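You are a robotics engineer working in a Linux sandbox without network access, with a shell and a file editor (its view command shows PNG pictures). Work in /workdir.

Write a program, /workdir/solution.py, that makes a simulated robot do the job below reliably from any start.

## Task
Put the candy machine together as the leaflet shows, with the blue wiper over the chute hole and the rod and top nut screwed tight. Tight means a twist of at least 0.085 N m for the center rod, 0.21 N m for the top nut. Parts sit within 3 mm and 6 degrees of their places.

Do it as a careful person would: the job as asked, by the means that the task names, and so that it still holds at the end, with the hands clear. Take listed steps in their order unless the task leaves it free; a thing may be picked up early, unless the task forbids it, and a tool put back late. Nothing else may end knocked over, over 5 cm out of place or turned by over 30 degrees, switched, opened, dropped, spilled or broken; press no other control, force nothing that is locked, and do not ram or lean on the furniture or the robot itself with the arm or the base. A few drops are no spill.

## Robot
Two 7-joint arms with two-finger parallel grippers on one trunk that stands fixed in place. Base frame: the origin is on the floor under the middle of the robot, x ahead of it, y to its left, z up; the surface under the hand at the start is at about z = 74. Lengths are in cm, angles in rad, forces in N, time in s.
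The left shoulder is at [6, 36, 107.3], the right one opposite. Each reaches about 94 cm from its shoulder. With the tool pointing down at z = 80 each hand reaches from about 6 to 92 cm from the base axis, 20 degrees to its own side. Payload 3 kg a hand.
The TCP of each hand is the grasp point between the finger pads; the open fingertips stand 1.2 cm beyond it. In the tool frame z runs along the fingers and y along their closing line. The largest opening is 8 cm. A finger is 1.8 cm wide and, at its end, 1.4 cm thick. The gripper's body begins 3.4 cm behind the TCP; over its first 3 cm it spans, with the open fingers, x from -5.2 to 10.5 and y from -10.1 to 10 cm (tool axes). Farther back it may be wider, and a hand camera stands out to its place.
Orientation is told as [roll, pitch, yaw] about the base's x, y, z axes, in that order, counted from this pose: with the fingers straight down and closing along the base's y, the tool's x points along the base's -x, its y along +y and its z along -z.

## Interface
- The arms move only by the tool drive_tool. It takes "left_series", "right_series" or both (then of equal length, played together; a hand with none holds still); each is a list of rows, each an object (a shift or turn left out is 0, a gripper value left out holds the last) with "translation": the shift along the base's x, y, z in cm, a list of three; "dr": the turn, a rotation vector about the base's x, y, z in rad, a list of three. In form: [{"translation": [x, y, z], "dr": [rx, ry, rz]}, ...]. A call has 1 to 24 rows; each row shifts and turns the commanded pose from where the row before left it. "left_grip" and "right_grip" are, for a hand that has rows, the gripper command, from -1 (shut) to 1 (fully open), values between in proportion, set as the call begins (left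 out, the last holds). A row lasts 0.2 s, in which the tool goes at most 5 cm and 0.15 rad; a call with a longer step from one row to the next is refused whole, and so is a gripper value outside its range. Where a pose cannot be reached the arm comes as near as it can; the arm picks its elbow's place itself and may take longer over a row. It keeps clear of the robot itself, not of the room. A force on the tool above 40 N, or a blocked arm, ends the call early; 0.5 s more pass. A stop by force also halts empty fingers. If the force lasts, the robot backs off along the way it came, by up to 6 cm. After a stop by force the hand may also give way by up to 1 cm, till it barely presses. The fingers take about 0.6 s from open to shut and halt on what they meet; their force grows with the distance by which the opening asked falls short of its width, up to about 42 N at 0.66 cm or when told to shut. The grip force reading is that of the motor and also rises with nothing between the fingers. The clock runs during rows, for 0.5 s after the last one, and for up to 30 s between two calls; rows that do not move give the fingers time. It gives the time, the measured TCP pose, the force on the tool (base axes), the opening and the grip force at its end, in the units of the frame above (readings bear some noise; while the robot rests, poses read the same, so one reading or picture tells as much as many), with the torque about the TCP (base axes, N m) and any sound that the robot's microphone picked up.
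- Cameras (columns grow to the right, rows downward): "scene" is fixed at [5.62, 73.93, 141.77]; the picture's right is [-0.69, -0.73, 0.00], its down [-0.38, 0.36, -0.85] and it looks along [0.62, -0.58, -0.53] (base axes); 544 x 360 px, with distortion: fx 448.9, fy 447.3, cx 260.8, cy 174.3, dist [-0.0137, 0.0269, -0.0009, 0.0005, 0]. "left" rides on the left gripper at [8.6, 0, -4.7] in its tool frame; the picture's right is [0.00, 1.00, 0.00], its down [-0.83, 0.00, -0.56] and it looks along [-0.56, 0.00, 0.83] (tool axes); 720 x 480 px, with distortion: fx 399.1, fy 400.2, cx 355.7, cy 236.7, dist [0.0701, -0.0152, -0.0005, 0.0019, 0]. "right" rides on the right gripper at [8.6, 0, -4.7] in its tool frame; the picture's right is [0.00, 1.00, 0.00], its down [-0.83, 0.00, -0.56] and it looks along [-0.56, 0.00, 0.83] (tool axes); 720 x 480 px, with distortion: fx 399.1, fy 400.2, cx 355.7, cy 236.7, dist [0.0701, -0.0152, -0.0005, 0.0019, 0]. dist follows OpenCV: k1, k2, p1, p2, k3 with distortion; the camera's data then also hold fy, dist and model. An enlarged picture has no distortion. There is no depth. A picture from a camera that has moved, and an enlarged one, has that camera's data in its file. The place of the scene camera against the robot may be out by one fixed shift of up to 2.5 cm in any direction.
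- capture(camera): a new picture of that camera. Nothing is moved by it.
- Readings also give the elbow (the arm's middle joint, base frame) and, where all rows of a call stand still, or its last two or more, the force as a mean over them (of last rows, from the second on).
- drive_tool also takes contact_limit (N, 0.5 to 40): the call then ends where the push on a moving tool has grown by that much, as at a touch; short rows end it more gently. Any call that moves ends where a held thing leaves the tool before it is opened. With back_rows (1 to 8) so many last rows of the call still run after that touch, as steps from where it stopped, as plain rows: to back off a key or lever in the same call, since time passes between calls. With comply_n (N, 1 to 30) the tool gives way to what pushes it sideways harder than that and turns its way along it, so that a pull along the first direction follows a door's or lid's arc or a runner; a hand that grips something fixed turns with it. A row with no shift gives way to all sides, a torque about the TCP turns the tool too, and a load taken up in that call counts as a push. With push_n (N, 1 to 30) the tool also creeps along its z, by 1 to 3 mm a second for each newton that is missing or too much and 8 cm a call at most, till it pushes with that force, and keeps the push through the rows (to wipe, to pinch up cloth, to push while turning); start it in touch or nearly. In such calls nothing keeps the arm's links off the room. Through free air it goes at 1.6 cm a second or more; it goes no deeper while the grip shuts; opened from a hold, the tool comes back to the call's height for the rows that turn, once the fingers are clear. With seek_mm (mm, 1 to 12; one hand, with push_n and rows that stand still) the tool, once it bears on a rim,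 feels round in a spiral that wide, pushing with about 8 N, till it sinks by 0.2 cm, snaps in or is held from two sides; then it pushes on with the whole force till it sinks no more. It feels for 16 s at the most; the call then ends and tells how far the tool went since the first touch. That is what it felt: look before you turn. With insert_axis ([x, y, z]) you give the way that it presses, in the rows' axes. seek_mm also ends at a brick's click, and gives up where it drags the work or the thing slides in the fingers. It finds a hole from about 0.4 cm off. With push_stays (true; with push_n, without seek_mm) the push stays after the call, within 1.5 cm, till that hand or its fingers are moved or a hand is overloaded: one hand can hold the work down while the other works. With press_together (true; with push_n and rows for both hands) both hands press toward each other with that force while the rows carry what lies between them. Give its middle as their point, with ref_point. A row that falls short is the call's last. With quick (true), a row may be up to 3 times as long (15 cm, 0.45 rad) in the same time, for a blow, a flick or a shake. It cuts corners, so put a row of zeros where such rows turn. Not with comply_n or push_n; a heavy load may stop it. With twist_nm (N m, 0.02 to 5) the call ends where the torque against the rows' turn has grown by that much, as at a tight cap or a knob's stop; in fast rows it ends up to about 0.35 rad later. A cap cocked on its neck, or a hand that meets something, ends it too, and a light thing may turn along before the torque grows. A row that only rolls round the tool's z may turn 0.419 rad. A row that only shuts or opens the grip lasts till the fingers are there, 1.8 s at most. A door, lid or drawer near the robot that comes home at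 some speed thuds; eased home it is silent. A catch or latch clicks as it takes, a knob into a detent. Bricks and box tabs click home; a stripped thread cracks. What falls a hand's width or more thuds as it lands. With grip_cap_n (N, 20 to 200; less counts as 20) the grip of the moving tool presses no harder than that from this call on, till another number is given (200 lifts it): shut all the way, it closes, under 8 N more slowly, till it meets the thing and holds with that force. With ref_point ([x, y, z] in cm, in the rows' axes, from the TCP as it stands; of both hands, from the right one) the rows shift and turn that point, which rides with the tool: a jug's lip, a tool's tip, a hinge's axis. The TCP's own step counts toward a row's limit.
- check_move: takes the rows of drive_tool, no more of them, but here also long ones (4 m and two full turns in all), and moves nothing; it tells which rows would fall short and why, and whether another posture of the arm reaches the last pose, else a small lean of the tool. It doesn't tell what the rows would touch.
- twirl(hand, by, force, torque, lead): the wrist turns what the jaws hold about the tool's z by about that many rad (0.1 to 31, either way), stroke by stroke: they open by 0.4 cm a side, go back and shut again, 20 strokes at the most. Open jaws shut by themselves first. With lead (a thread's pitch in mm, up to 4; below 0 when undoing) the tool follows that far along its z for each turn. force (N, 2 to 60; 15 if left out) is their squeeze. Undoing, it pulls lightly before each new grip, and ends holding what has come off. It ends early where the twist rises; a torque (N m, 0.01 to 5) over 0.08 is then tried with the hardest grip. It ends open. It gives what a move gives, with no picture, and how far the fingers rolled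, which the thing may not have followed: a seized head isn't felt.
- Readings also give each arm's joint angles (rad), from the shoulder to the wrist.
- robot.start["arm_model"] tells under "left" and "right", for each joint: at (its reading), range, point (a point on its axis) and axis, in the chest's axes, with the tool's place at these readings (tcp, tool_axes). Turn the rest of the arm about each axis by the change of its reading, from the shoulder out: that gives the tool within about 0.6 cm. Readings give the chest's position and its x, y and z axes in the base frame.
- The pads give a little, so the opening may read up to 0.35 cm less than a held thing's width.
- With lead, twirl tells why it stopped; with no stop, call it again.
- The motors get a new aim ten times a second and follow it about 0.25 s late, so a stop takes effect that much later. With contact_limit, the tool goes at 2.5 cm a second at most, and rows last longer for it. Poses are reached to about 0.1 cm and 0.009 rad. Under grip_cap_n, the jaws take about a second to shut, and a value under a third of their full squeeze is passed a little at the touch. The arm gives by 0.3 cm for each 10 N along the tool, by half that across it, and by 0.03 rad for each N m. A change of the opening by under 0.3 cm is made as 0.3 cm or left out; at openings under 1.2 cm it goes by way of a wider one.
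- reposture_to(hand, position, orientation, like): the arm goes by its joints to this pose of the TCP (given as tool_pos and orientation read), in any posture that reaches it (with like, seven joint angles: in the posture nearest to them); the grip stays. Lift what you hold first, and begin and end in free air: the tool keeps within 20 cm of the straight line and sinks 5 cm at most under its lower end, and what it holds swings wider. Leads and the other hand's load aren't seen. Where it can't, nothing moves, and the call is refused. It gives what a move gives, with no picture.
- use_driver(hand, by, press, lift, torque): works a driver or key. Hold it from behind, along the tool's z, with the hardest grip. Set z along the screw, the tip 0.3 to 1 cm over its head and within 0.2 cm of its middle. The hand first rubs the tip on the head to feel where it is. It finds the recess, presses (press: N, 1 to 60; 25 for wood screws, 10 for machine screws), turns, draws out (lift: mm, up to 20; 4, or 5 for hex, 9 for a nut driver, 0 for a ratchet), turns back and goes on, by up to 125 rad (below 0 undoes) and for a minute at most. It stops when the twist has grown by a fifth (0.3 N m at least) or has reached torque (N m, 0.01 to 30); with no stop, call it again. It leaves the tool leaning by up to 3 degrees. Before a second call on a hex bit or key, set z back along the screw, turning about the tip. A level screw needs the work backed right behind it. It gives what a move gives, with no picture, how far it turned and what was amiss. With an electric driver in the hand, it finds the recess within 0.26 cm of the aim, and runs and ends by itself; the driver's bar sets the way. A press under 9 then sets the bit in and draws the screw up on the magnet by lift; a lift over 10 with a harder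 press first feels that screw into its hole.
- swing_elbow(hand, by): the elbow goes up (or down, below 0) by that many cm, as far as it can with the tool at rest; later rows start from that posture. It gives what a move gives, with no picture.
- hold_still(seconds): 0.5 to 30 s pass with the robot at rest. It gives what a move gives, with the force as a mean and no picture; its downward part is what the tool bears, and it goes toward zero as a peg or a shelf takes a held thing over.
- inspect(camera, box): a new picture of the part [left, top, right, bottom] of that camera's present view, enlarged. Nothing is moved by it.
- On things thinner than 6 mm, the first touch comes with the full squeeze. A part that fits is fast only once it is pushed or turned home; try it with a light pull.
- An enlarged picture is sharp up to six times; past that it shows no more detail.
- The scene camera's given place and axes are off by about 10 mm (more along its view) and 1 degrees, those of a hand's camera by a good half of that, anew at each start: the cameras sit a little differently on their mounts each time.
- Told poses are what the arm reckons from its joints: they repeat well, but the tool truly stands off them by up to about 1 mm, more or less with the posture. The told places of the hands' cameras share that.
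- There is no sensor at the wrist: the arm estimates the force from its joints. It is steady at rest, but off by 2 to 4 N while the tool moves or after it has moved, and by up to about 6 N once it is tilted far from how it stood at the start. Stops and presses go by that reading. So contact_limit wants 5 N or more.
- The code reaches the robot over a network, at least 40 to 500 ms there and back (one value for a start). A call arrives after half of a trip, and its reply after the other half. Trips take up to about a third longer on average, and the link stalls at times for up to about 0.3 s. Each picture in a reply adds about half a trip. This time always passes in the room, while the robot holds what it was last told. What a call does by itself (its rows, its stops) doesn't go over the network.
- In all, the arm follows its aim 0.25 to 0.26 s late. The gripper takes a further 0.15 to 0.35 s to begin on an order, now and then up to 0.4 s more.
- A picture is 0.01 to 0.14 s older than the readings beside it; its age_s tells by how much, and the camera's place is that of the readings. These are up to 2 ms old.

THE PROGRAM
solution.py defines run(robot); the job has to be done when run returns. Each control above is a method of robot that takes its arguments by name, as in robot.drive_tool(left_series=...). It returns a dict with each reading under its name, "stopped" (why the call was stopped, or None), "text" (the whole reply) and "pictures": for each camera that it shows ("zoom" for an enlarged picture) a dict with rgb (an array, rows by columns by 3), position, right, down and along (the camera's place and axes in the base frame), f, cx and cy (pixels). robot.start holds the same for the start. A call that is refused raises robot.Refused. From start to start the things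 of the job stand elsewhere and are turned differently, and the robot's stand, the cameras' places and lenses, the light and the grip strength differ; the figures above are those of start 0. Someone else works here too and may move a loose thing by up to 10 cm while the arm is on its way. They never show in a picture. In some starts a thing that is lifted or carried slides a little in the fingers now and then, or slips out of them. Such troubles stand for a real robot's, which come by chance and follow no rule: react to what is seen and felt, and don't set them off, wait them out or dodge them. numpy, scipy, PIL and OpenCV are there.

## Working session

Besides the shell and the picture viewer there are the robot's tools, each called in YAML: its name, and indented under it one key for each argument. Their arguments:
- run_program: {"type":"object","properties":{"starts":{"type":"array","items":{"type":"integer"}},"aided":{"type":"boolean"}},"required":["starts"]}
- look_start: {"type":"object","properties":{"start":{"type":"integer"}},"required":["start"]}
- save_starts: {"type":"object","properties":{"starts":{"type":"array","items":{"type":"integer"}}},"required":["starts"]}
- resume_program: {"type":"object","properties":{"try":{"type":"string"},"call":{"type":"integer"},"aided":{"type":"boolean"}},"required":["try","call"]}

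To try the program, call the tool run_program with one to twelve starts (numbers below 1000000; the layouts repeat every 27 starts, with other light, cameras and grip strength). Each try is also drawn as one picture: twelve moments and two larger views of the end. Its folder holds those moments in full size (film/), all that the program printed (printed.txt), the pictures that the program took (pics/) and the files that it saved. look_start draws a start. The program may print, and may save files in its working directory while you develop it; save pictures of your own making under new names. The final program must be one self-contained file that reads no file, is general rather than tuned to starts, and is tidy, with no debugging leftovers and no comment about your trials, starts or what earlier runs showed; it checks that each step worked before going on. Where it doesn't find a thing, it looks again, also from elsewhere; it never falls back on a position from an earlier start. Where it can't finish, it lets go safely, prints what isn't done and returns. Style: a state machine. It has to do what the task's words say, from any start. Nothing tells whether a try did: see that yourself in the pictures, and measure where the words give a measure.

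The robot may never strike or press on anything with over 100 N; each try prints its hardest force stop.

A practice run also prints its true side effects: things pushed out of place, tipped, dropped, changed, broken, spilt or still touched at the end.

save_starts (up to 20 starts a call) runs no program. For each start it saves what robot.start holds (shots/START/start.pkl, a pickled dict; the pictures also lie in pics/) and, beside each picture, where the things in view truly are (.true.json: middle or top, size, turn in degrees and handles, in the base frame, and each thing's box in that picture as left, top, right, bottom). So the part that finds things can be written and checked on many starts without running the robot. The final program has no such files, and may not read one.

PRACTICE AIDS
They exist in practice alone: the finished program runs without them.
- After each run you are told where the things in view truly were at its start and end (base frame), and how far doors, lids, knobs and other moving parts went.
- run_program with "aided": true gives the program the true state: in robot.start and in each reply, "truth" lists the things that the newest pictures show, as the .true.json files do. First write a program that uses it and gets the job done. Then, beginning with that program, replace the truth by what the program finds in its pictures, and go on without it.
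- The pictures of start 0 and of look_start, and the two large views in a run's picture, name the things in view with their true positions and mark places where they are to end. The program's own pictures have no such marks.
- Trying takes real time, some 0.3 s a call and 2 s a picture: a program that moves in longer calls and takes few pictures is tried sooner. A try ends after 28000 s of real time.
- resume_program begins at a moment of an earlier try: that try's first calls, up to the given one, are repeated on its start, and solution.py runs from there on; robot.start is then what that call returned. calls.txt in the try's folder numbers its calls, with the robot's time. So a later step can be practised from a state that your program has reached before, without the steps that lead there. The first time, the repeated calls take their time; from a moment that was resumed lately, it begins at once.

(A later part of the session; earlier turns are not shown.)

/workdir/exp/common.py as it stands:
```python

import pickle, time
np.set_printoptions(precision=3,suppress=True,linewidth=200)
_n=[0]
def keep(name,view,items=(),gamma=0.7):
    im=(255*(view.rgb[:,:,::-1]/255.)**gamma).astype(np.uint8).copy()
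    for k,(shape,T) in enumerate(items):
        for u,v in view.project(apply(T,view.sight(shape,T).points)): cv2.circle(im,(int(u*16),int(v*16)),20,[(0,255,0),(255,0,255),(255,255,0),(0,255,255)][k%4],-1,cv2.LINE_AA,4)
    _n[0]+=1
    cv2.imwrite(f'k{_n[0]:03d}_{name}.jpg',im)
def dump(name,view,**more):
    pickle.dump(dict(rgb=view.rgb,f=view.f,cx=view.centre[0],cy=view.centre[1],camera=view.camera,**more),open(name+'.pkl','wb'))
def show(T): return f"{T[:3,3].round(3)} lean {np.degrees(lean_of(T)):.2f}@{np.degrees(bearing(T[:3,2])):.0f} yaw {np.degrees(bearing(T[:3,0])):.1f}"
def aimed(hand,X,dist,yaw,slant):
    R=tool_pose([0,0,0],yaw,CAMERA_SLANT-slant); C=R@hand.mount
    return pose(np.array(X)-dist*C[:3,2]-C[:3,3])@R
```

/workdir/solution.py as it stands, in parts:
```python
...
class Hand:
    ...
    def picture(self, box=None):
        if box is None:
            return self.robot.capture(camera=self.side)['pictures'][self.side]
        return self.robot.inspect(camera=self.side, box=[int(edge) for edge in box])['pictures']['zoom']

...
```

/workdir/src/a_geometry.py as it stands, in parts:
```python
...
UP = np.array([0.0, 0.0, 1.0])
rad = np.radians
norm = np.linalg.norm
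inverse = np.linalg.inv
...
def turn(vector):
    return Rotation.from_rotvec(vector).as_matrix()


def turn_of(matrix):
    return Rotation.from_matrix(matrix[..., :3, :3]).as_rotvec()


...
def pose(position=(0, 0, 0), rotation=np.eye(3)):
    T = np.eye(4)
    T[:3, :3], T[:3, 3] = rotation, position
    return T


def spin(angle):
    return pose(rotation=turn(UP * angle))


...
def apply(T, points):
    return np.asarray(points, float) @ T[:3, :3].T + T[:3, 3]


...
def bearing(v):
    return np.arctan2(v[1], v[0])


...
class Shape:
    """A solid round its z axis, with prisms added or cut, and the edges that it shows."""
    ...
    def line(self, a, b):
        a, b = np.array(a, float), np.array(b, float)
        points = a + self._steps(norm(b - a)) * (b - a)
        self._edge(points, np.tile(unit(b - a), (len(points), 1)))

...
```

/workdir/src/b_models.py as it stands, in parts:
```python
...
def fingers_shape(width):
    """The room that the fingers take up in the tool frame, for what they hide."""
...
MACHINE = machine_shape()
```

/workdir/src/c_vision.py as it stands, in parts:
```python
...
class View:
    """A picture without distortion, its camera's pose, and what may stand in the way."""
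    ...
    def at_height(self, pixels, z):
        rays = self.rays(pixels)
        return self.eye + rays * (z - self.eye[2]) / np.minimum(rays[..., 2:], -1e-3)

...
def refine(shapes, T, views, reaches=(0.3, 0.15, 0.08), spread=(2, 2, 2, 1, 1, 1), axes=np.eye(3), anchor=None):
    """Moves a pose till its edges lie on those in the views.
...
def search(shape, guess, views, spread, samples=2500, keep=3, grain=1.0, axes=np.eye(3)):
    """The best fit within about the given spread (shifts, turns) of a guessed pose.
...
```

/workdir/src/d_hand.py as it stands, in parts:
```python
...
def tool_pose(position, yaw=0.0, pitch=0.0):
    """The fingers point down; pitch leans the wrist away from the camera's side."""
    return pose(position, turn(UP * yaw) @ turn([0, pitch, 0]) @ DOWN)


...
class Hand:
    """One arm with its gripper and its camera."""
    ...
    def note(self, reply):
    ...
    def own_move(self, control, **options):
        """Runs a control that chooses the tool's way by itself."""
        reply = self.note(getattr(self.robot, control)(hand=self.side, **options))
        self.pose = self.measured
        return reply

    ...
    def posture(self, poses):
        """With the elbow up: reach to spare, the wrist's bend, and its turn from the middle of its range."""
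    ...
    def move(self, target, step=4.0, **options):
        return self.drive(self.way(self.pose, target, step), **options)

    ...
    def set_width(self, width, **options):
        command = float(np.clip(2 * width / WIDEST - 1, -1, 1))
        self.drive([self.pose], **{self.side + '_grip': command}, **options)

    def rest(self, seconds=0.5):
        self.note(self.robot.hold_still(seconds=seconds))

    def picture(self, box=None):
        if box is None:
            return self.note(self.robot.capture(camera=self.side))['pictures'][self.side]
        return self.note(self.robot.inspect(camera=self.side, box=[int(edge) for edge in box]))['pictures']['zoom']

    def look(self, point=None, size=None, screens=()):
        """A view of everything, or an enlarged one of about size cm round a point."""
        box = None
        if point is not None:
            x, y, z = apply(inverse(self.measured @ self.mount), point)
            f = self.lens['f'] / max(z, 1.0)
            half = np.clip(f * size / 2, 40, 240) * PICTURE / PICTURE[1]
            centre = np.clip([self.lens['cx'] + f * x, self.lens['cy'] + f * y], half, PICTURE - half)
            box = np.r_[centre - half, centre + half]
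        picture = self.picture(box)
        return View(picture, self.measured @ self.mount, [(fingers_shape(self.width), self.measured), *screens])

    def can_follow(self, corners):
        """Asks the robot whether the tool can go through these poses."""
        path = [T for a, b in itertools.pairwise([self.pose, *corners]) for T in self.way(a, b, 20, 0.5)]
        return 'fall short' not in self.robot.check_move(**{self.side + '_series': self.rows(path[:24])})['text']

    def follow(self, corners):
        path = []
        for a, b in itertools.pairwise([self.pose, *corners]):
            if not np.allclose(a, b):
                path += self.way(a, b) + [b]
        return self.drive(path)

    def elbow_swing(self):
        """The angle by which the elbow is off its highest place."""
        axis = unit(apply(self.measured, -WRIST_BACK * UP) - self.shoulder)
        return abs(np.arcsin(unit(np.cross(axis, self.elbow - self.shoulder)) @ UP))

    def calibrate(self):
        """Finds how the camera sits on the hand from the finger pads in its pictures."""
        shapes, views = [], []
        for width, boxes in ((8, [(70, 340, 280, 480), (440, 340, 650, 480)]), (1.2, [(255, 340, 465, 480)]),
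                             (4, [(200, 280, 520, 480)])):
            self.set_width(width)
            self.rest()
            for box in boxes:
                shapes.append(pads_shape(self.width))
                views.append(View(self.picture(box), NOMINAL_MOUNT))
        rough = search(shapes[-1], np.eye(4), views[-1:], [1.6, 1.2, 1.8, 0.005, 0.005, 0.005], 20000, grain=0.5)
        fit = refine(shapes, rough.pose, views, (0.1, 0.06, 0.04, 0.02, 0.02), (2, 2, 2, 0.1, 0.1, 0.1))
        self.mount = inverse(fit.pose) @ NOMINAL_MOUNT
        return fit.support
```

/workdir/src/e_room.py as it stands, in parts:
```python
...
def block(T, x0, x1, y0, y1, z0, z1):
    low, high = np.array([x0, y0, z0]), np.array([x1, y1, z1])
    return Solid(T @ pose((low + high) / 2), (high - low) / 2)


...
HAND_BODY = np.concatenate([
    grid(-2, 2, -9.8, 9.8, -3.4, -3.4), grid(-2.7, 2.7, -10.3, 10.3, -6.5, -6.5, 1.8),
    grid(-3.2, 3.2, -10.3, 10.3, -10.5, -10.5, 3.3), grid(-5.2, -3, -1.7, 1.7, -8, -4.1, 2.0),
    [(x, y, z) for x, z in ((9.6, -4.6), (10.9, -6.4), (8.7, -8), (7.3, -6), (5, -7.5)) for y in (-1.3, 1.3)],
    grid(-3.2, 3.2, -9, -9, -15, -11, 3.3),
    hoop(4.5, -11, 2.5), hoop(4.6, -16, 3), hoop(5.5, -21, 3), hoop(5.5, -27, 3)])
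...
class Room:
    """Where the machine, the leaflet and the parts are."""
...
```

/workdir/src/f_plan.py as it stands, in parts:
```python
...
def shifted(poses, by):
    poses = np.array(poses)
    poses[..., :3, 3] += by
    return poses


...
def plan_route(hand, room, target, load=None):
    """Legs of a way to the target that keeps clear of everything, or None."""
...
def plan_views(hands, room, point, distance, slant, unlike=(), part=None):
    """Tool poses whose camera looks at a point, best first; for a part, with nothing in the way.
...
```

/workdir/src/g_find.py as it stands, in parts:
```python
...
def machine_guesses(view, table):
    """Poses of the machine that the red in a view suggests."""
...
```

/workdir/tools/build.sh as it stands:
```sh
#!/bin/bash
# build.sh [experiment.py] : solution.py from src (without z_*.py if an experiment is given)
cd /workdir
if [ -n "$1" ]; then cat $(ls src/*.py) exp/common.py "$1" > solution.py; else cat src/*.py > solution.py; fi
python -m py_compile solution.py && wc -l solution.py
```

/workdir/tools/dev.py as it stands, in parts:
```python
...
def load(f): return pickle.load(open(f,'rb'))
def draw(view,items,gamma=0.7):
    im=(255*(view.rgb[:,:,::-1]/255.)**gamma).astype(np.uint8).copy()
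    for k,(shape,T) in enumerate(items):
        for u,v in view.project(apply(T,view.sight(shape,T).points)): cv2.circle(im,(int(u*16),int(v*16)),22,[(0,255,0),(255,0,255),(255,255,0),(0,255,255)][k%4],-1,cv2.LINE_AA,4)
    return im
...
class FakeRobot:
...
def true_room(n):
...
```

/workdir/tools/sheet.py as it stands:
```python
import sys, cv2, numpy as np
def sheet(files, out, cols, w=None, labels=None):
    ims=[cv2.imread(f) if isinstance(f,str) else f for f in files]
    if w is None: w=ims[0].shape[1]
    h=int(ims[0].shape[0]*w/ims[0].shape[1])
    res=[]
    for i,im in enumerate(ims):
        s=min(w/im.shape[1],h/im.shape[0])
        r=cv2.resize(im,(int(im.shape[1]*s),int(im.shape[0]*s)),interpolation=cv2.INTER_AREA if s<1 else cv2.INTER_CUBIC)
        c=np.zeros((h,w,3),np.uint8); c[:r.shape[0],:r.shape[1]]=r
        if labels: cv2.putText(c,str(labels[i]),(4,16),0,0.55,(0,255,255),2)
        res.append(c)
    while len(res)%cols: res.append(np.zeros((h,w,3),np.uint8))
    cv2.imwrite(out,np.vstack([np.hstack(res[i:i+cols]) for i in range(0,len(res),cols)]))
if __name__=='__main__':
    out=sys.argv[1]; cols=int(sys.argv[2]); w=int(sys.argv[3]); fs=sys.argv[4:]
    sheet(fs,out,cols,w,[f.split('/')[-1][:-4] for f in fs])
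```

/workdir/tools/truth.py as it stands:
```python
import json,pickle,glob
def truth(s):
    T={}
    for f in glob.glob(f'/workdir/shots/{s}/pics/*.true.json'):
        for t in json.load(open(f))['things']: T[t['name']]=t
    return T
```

```bash
cd /workdir
cat > src/h_crew.py <<'E'
# ---------------------------------------------------------------- moving and looking about

class Trouble(Exception):
    """A step did not work out."""


TABLE_GUESS = 74.0


class Crew:
    """Both hands in the room: takes them from place to place and lets them look."""

    def __init__(self, robot):
        self.robot = robot
        self.hands = [Hand(robot, 'left'), Hand(robot, 'right')]
        self.room = Room()

    def home(self, hand, yaw=rad(25)):
        side = np.sign(hand.shoulder[1])
        return tool_pose(hand.shoulder + [35, -2 * side, 5], -side * yaw, 0.2)

    def park(self, hand):
        if norm((hand.pose - self.home(hand))[:3, 3]) > 1:
            self.go(hand, self.home(hand))

    def go(self, hand, target, load=None):
        """Takes a hand to a pose by a free way; tells whether there was one."""
        corners = plan_route(hand, self.room, target, load)
        if corners is None or not hand.can_follow(corners):
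            return False
        stopped = hand.follow(corners)
        if stopped:
            raise Trouble(f'the {hand.side} hand was stopped on its way: {stopped}')
        if hand.elbow_swing() > rad(20) and hand.posture(target)[1] > 0.5:
            hand.own_move('swing_elbow', by=20)
            hand.move(target)
        return True

    def take_turn(self, hand):
        for other in self.hands:
            if other is not hand:
                self.park(other)

    def go_to_best(self, options, load=None):
        """Goes to the first of the planned tool poses that can be reached."""
        for option in options[:12]:
            self.take_turn(option.hand)
            if self.go(option.hand, option.tool, load):
                return option
        raise Trouble('no way leads to the next place')

    def face(self, point, distance, slant, unlike=(), part=None, hands=None):
        """Brings a camera to look at a point and gives its hand."""
        return self.go_to_best(plan_views(hands or self.hands, self.room, point, distance, slant, unlike, part)).hand

    def put_machine(self, T):
        self.room.machine = pose(T[:3, 3]) @ spin(bearing(T[:3, 0]))
        self.room.leaflet = block(self.room.machine @ pose([-10.3, 0, 0], turn([0, -rad(12), 0])), -10, 0, -80, 80, -1, 27)

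    def find_machine(self):
        for yaw, hand in itertools.product(rad([25, -15, 60, -50]), self.hands):
            hand.move(self.home(hand, yaw))
            for guess in machine_guesses(hand.look(), TABLE_GUESS):
                if self.measure_machine(guess):
                    return
                self.park(hand)
        raise Trouble('the base is nowhere to be seen')

    def measure_machine(self, guess):
        self.put_machine(guess)
        hand = self.face(apply(guess, [2, 0, 6]), 36, rad(30))
        guess = (machine_guesses(hand.look(), TABLE_GUESS) or [guess])[0]
        views = [hand.look(apply(guess, [2, 0, 6]), 24)]
        fit = search(MACHINE, guess, views, (2, 2, 2, 0.02, 0.02, 0.2), 8000, grain=1.5)
        if fit.support < 0.45:
            return False
        self.put_machine(fit.pose)
        middle = apply(fit.pose, [2, 0, 7])
        views.append(self.face(middle, 24, rad(30), [views[0].eye], hands=[hand]).look(middle, 20))
        fit = refine(MACHINE, self.room.machine, views, (0.5, 0.3, 0.15, 0.08), (2, 2, 2, 0.002, 0.002, 0.2))
        self.put_machine(fit.pose)
        self.dbg=fit
        return fit.support > 0.5


E
cat > exp/e2.py <<'E'
def run(robot):
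    c=Crew(robot)
    for h in c.hands:
        h.move(shifted(h.pose,UP*max(0,110-h.pose[2,3]))); h.move(c.home(h))
        print(h.side,'cal',h.calibrate(),h.mount[:3,3]); h.set_width(8)
    c.find_machine(); print(show(c.dbg.pose),c.dbg.support)
    M=c.room.machine
    for k,y in enumerate([-40,-16,16,40]):
        X=apply(M,[3,y,0]); h=c.face(X,38,rad(20)); v=h.look(); print(h.side,h.measured[:3,3],h.joints,np.degrees(h.elbow_swing()))
        dump(f's{k}',v,tool=h.measured,width=h.width,machine=M,mount=h.mount,side=h.side); keep(f's{k}',v,[(MACHINE,M)])
E
tools/build.sh exp/e2.py
```

```text
1248 solution.py
```

run_program:
  starts: [0,1,6]

```text
start 0: the program crashed; ended at 5 s after 5 calls; force stops 0; side effects: none; picture: runs/008_start0/film.png
truly, at the start (base frame, cm): drive gear middle [59.2, -18.5, 76.3], turned -175.0 degrees; portion wheel middle [67.2, -5.4, 76.1], turned 81.0 degrees; wiper middle [67.3, -31.2, 75.8], turned -75.0 degrees; globe middle [73.5, 50.7, 80.5], turned 146.0 degrees; globe lid middle [73.6, 23.8, 75.7], turned 106.0 degrees; catch dish middle [60.3, 25.9, 75.9], turned -144.0 degrees; center rod middle [74.1, -28.4, 80.3], turned 2.0 degrees; top nut middle [80.1, 0.3, 75.1], turned 89.0 degrees; wheel board middle [68.6, -17.6, 75.1], turned -88.0 degrees; candy machine base middle [70.8, 10.2, 80.5], turned -90.0 degrees; candy machine handle middle [74.0, 3.4, 78.1], turned to -720.0 degrees (shut -720.0, open 720.0); globe board middle [67.5, 38.5, 74.4], turned -92.0 degrees
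truly, at the end (base frame, cm): drive gear middle [59.2, -18.5, 76.3], turned -175.0 degrees; portion wheel middle [67.2, -5.4, 76.1], turned 81.0 degrees; wiper middle [67.3, -31.2, 75.8], turned -75.0 degrees; globe middle [73.5, 50.7, 80.5], turned 146.0 degrees; globe lid middle [73.6, 23.8, 75.7], turned 106.0 degrees; catch dish middle [60.3, 25.9, 75.9], turned -144.0 degrees; center rod middle [74.1, -28.4, 80.3], turned 2.0 degrees; top nut middle [80.1, 0.3, 75.1], turned 89.0 degrees; wheel board middle [68.6, -17.6, 75.1], turned -88.0 degrees; candy machine handle middle [74.0, 3.4, 78.1], turned to -720.0 degrees (shut -720.0, open 720.0)
truly, parts that move: candy machine handle turns from -720 (shut) to 720 (open) degrees: -720 at the start, -720 to -720 on the way, -720 at the end
Traceback (most recent call last):
  File "solution.py", line 1243, in run
    print(h.side,'cal',h.calibrate(),h.mount[:3,3]); h.set_width(8)
                       ~~~~~~~~~~~^^
  File "solution.py", line 788, in calibrate
    views.append(View(self.picture(box), NOMINAL_MOUNT))
                      ~~~~~~~~~~~~^^^^^
  File "solution.py", line 748, in picture
    return self.note(self.robot.inspect(camera=self.side, box=[int(edge) for edge in box]))['pictures']['zoom']
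           ~~~~~~~~~^^^^^^^^^^^^^^^^^^^^^^^^^^^^^^^^^^^^^^^^^^^^^^^^^^^^^^^^^^^^^^^^^^^^^^^
  File "solution.py", line 659, in note
    rotation = Rotation.from_euler('xyz', reply[side + '_orientation']).as_matrix()
                                          ~~~~~^^^^^^^^^^^^^^^^^^^^^^^
KeyError: 'left_orientation'

start 1: the program crashed; ended at 9 s after 5 calls; force stops 0; side effects: none; picture: runs/008_start1/film.png
truly, at the start (base frame, cm): drive gear middle [37.9, -44.6, 76.0], turned -150.0 degrees; portion wheel middle [46.9, -53.5, 76.1], turned 93.0 degrees; wiper middle [26.7, -63.3, 75.8], turned -41.0 degrees; globe middle [87.2, -8.7, 80.5], turned 85.0 degrees; globe lid middle [69.4, -18.8, 75.7], turned -92.0 degrees; catch dish middle [81.9, -26.9, 75.9], turned -79.0 degrees; center rod middle [35.4, -67.9, 80.3], turned -50.0 degrees; top nut middle [33.5, -71.7, 76.0], turned 102.0 degrees; candy machine handle middle [58.3, -46.4, 78.1], turned to -720.0 degrees (shut -720.0, open 720.0); wheel board middle [40.7, -57.0, 75.1], turned -140.0 degrees; candy machine base middle [60.8, -39.3, 80.5], turned -135.0 degrees; globe board middle [77.0, -19.7, 74.4], turned -143.0 degrees
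truly, at the end (base frame, cm): drive gear middle [37.9, -44.6, 76.0], turned -150.0 degrees; portion wheel middle [46.9, -53.5, 76.1], turned 93.0 degrees; wiper middle [26.7, -63.3, 75.8], turned -41.0 degrees; globe middle [87.2, -8.7, 80.5], turned 85.0 degrees; globe lid middle [69.4, -18.8, 75.7], turned -92.0 degrees; catch dish middle [81.9, -26.9, 75.9], turned -79.0 degrees; center rod middle [35.4, -67.9, 80.3], turned -50.0 degrees; top nut middle [33.5, -71.7, 76.0], turned 102.0 degrees; candy machine handle middle [58.3, -46.4, 78.1], turned to -720.0 degrees (shut -720.0, open 720.0); wheel board middle [40.7, -57.0, 75.1], turned -140.0 degrees; candy machine base middle [60.8, -39.3, 80.5], turned -135.0 degrees
truly, parts that move: candy machine handle turns from -720 (shut) to 720 (open) degrees: -720 at the start, -720 to -720 on the way, -720 at the end
Traceback (most recent call last):
  File "solution.py", line 1243, in run
    print(h.side,'cal',h.calibrate(),h.mount[:3,3]); h.set_width(8)
                       ~~~~~~~~~~~^^
  File "solution.py", line 788, in calibrate
    views.append(View(self.picture(box), NOMINAL_MOUNT))
                      ~~~~~~~~~~~~^^^^^
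  File "solution.py", line 748, in picture
    return self.note(self.robot.inspect(camera=self.side, box=[int(edge) for edge in box]))['pictures']['zoom']
           ~~~~~~~~~^^^^^^^^^^^^^^^^^^^^^^^^^^^^^^^^^^^^^^^^^^^^^^^^^^^^^^^^^^^^^^^^^^^^^^^
  File "solution.py", line 659, in note
    rotation = Rotation.from_euler('xyz', reply[side + '_orientation']).as_matrix()
                                          ~~~~~^^^^^^^^^^^^^^^^^^^^^^^
KeyError: 'left_orientation'

start 6: the program crashed; ended at 6 s after 5 calls; force stops 0; side effects: none; picture: runs/008_start6/film.png
truly, at the start (base frame, cm): drive gear middle [74.6, -41.9, 75.9], turned 81.0 degrees; portion wheel middle [77.2, -18.8, 76.1], turned 21.0 degrees; wiper middle [63.0, -41.5, 75.6], turned -178.0 degrees; globe middle [83.6, 32.8, 80.2], turned 166.0 degrees; globe lid middle [80.4, 15.1, 75.7], turned -75.0 degrees; catch dish middle [69.6, 12.9, 75.9], turned -103.0 degrees; center rod middle [77.7, -35.1, 80.3], turned 9.0 degrees; top nut middle [82.0, -35.2, 76.0], turned 74.0 degrees; candy machine base middle [75.8, 0.2, 80.5], turned -90.0 degrees; globe board middle [71.9, 24.6, 74.4], turned -85.0 degrees; candy machine handle middle [79.0, -6.6, 78.1], turned to -720.0 degrees (shut -720.0, open 720.0)
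truly, at the end (base frame, cm): drive gear middle [74.6, -41.9, 75.9], turned 81.0 degrees; portion wheel middle [77.2, -18.8, 76.1], turned 21.0 degrees; wiper middle [63.0, -41.5, 75.6], turned -178.0 degrees; globe middle [83.6, 32.8, 80.2], turned 166.0 degrees; globe lid middle [80.4, 15.1, 75.7], turned -75.0 degrees; catch dish middle [69.6, 12.9, 75.9], turned -103.0 degrees; center rod middle [77.7, -35.1, 80.3], turned 9.0 degrees; top nut middle [82.0, -35.2, 76.0], turned 74.0 degrees
truly, parts that move: candy machine handle turns from -720 (shut) to 720 (open) degrees: -720 at the start, -720 to -720 on the way, -720 at the end
Traceback (most recent call last):
  File "solution.py", line 1243, in run
    print(h.side,'cal',h.calibrate(),h.mount[:3,3]); h.set_width(8)
                       ~~~~~~~~~~~^^
  File "solution.py", line 788, in calibrate
    views.append(View(self.picture(box), NOMINAL_MOUNT))
                      ~~~~~~~~~~~~^^^^^
  File "solution.py", line 748, in picture
    return self.note(self.robot.inspect(camera=self.side, box=[int(edge) for edge in box]))['pictures']['zoom']
           ~~~~~~~~~^^^^^^^^^^^^^^^^^^^^^^^^^^^^^^^^^^^^^^^^^^^^^^^^^^^^^^^^^^^^^^^^^^^^^^^
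  File "solution.py", line 659, in note
    rotation = Rotation.from_euler('xyz', reply[side + '_orientation']).as_matrix()
                                          ~~~~~^^^^^^^^^^^^^^^^^^^^^^^
KeyError: 'left_orientation'
```

```bash
cd /workdir; python - <<'E'
s=open('src/d_hand.py').read()
s=s.replace("self.note(self.robot.capture(camera=self.side))['pictures']","self.robot.capture(camera=self.side)['pictures']")
s=s.replace("self.note(self.robot.inspect(camera=self.side, box=[int(edge) for edge in box]))['pictures']","self.robot.inspect(camera=self.side, box=[int(edge) for edge in box])['pictures']")
s=s.replace('''        box = None
        if point is not None:''','''        self.rest()
        box = None
        if point is not None:''')
s=s.replace('''        picture = self.picture(box)
        return View(picture, self''','''        return View(self.picture(box), self''')
open('src/d_hand.py','w').write(s)
E
tools/build.sh exp/e2.py
```

```text
1248 solution.py
```

run_program:
  starts: [0,1]

```text
start 0: the program ran to its end; ended at 63 s after 57 calls; force stops 0; side effects: none; picture: runs/009_start0/film.png
truly, at the start (base frame, cm): drive gear middle [59.2, -18.5, 76.3], turned -175.0 degrees; portion wheel middle [67.2, -5.4, 76.1], turned 81.0 degrees; wiper middle [67.3, -31.2, 75.8], turned -75.0 degrees; globe middle [73.5, 50.7, 80.5], turned 146.0 degrees; globe lid middle [73.6, 23.8, 75.7], turned 106.0 degrees; catch dish middle [60.3, 25.9, 75.9], turned -144.0 degrees; center rod middle [74.1, -28.4, 80.3], turned 2.0 degrees; top nut middle [80.1, 0.3, 75.1], turned 89.0 degrees; wheel board middle [68.6, -17.6, 75.1], turned -88.0 degrees; candy machine base middle [70.8, 10.2, 80.5], turned -90.0 degrees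; candy machine handle middle [74.0, 3.4, 78.1], turned to -720.0 degrees (shut -720.0, open 720.0); globe board middle [67.5, 38.5, 74.4], turned -92.0 degrees
truly, at the end (base frame, cm): drive gear middle [59.2, -18.5, 76.3], turned -175.0 degrees; portion wheel middle [67.2, -5.4, 76.1], turned 81.0 degrees; wiper middle [67.3, -31.2, 75.8], turned -75.0 degrees; globe middle [73.5, 50.7, 80.5], turned 146.0 degrees; globe lid middle [73.6, 23.8, 75.7], turned 106.0 degrees; catch dish middle [60.3, 25.9, 75.9], turned -144.0 degrees; center rod middle [74.1, -28.4, 80.3], turned 2.0 degrees; top nut middle [80.1, 0.3, 75.1], turned 89.0 degrees; wheel board middle [68.6, -17.6, 75.1], turned -88.0 degrees; candy machine handle middle [74.0, 3.4, 78.1], turned to -720.0 degrees (shut -720.0, open 720.0)
truly, parts that move: candy machine handle turns from -720 (shut) to 720 (open) degrees: -720 at the start, -720 to -720 on the way, -720 at the end
left cal 0.9660098029801445 [ 9.134 -0.827 -5.936]
right cal 0.9023493858970455 [ 8.631 -0.246 -4.71 ]
[73.919 10.147 74.013] lean 0.07@-112 yaw -179.5 0.6765005834368863
left [ 68.29  45.14 101.84] [ 0.105  0.379 -0.36   1.7    0.372  1.232  0.918] 8.293585759947996
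left [ 67.33  21.87 101.85] [ 0.332  0.349 -0.19   1.73   0.319  1.183  1.054] 4.372963851179698
right [ 66.49  -9.89 102.88] [ 0.305  0.538  0.171  1.384 -0.168  1.463 -0.286] 5.135967447013807
right [ 65.78 -32.6  102.95] [ 0.059  0.321  0.035  1.712 -0.119  1.335 -0.393] 0.8415837385608743

start 1: the program ran to its end; ended at 67 s after 58 calls; force stops 0; side effects: none; picture: runs/009_start1/film.png
truly, at the start (base frame, cm): drive gear middle [37.9, -44.6, 76.0], turned -150.0 degrees; portion wheel middle [46.9, -53.5, 76.1], turned 93.0 degrees; wiper middle [26.7, -63.3, 75.8], turned -41.0 degrees; globe middle [87.2, -8.7, 80.5], turned 85.0 degrees; globe lid middle [69.4, -18.8, 75.7], turned -92.0 degrees; catch dish middle [81.9, -26.9, 75.9], turned -79.0 degrees; center rod middle [35.4, -67.9, 80.3], turned -50.0 degrees; top nut middle [33.5, -71.7, 76.0], turned 102.0 degrees; candy machine handle middle [58.3, -46.4, 78.1], turned to -720.0 degrees (shut -720.0, open 720.0); wheel board middle [40.7, -57.0, 75.1], turned -140.0 degrees; candy machine base middle [60.8, -39.3, 80.5], turned -135.0 degrees; globe board middle [77.0, -19.7, 74.4], turned -143.0 degrees
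truly, at the end (base frame, cm): drive gear middle [37.9, -44.6, 76.0], turned -150.0 degrees; portion wheel middle [46.9, -53.5, 76.1], turned 93.0 degrees; wiper middle [26.7, -63.3, 75.8], turned -41.0 degrees; globe middle [87.2, -8.7, 80.5], turned 85.0 degrees; globe lid middle [69.4, -18.8, 75.7], turned -92.0 degrees; catch dish middle [81.9, -26.9, 75.9], turned -79.0 degrees; center rod middle [35.4, -67.9, 80.3], turned -50.0 degrees; top nut middle [33.5, -71.7, 76.0], turned 102.0 degrees; wheel board middle [40.7, -57.0, 75.1], turned -140.0 degrees
truly, parts that move: candy machine handle turns from -720 (shut) to 720 (open) degrees: -720 at the start, -720 to -720 on the way, -720 at the end
left cal 0.9658281707488803 [ 8.921  0.117 -5.443]
right cal 0.9341475107689061 [ 8.721  0.476 -5.746]
[ 63.117 -41.589  74.031] lean 0.05@-100 yaw 134.6 0.66599775509923
right [ 82.11 -25.07  97.9 ] [ 0.101  0.777  0.037  1.162  0.061  1.141 -0.948] 1.161365365919405
right [ 69.65 -34.07 101.82] [ 0.148  0.398 -0.073  1.642 -0.183  1.25  -0.899] 1.1354433461986324
right [ 44.33 -54.38 101.81] [-0.082 -0.223 -0.284  2.428 -0.279  1.107 -0.728] 3.67931894005115
right [ 26.14 -68.16 101.85] [-0.4   -0.412 -0.508  2.56  -0.421  1.15  -0.644] 11.04696082848653
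```

```bash
cd /workdir; tools/py tools/sheet.py /tmp/a.png 4 480 runs/009_start0/k*.jpg runs/009_start1/k*.jpg
```

```text
(no output)
```

View /tmp/a.png

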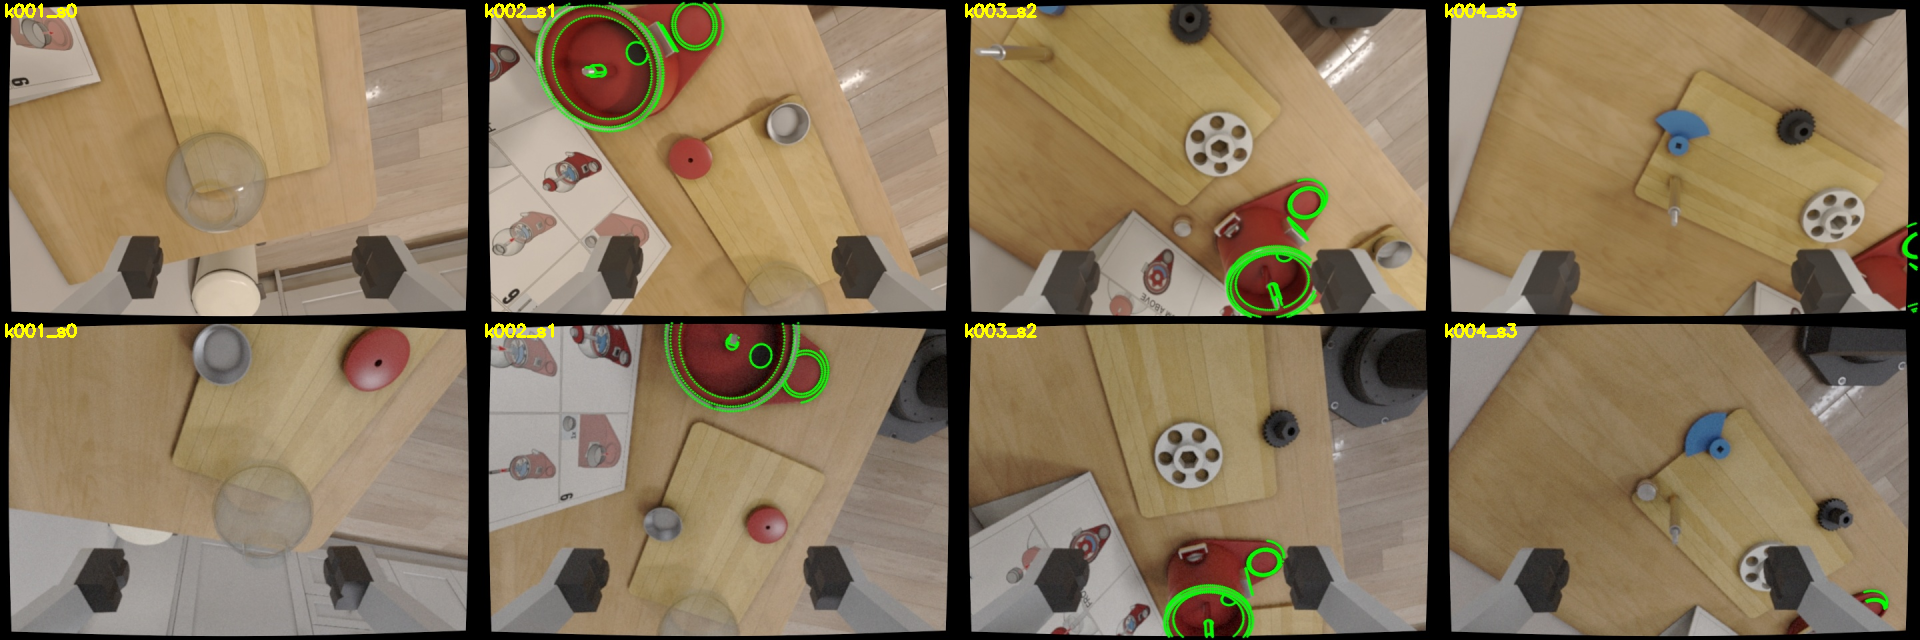

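```bash
cd /workdir; cat >> tools/dev.py <<'E'
def sview(f):
    d=load(f); v=View(d,d['camera'],[(fingers_shape(d['width']),d['tool']),(MACHINE,d['machine'])]); v.d=d
    v.filled=cv2.morphologyEx((v.rgb.sum(-1)>0).astype(np.float32),cv2.MORPH_CLOSE,np.ones((5,5),np.uint8)); return v
E
cat > /tmp/a.py <<'E'
from dev import *
ims=[]
for n,(a,b) in ((0,((285,370.5),(259.5,316.5))),(1,((217,250),(195,228)))):
    V=[sview(f'/workdir/runs/009_start{n}/s{k}.pkl') for k in range(4)]; M=V[0].d['machine']
    print(apply(inverse(M),V[1].at_height(a,74.0)),apply(inverse(M),V[2].at_height(b,74.0)))
    A,B=apply(inverse(M),V[1].at_height(a,74.0)),apply(inverse(M),V[2].at_height(b,74.0))
    def make(p):
        s=Shape(21,20,None,0.5,keyed=True); w=p['w']
        s.line([0,-w,0],[0,w,0]); s.line([0,-w,0],[0,-w,20]); s.line([0,w,0],[0,w,20]); return s
    best=None
    for lean in range(5,35,2):
        T=M@pose((A+B)/2*[1,1,0],turn([0,-rad(lean),0])); f=refine(make(dict(w=21)),T,V,(0.6,0.3,0.2),(1,1,0.01,0.01,1,1),M[:3,:3])
        if best is None or f.support>best.support: best=f
    D=inverse(M)@best.pose; print(D[:3,3],np.degrees(turn_of(D)),best.support)
    ims+=[draw(v,[(make(dict(w=21)),best.pose)]) for v in V[1:3]]
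sheet(ims,'/tmp/a.png',4,480)
E
tools/py /tmp/a.py
```

```text
[-11.34  -25.196  -0.013] [-10.232  17.031  -0.013]
[-10.551  -4.018   0.063] [ -0.895 -29.703  -0.565] 0.7019383565603043
[ -9.544 -20.694  -0.031] [-11.389  20.857  -0.031]
[-10.259   0.16    0.513] [  0.215 -29.636   2.534] 0.9009619193483831
```

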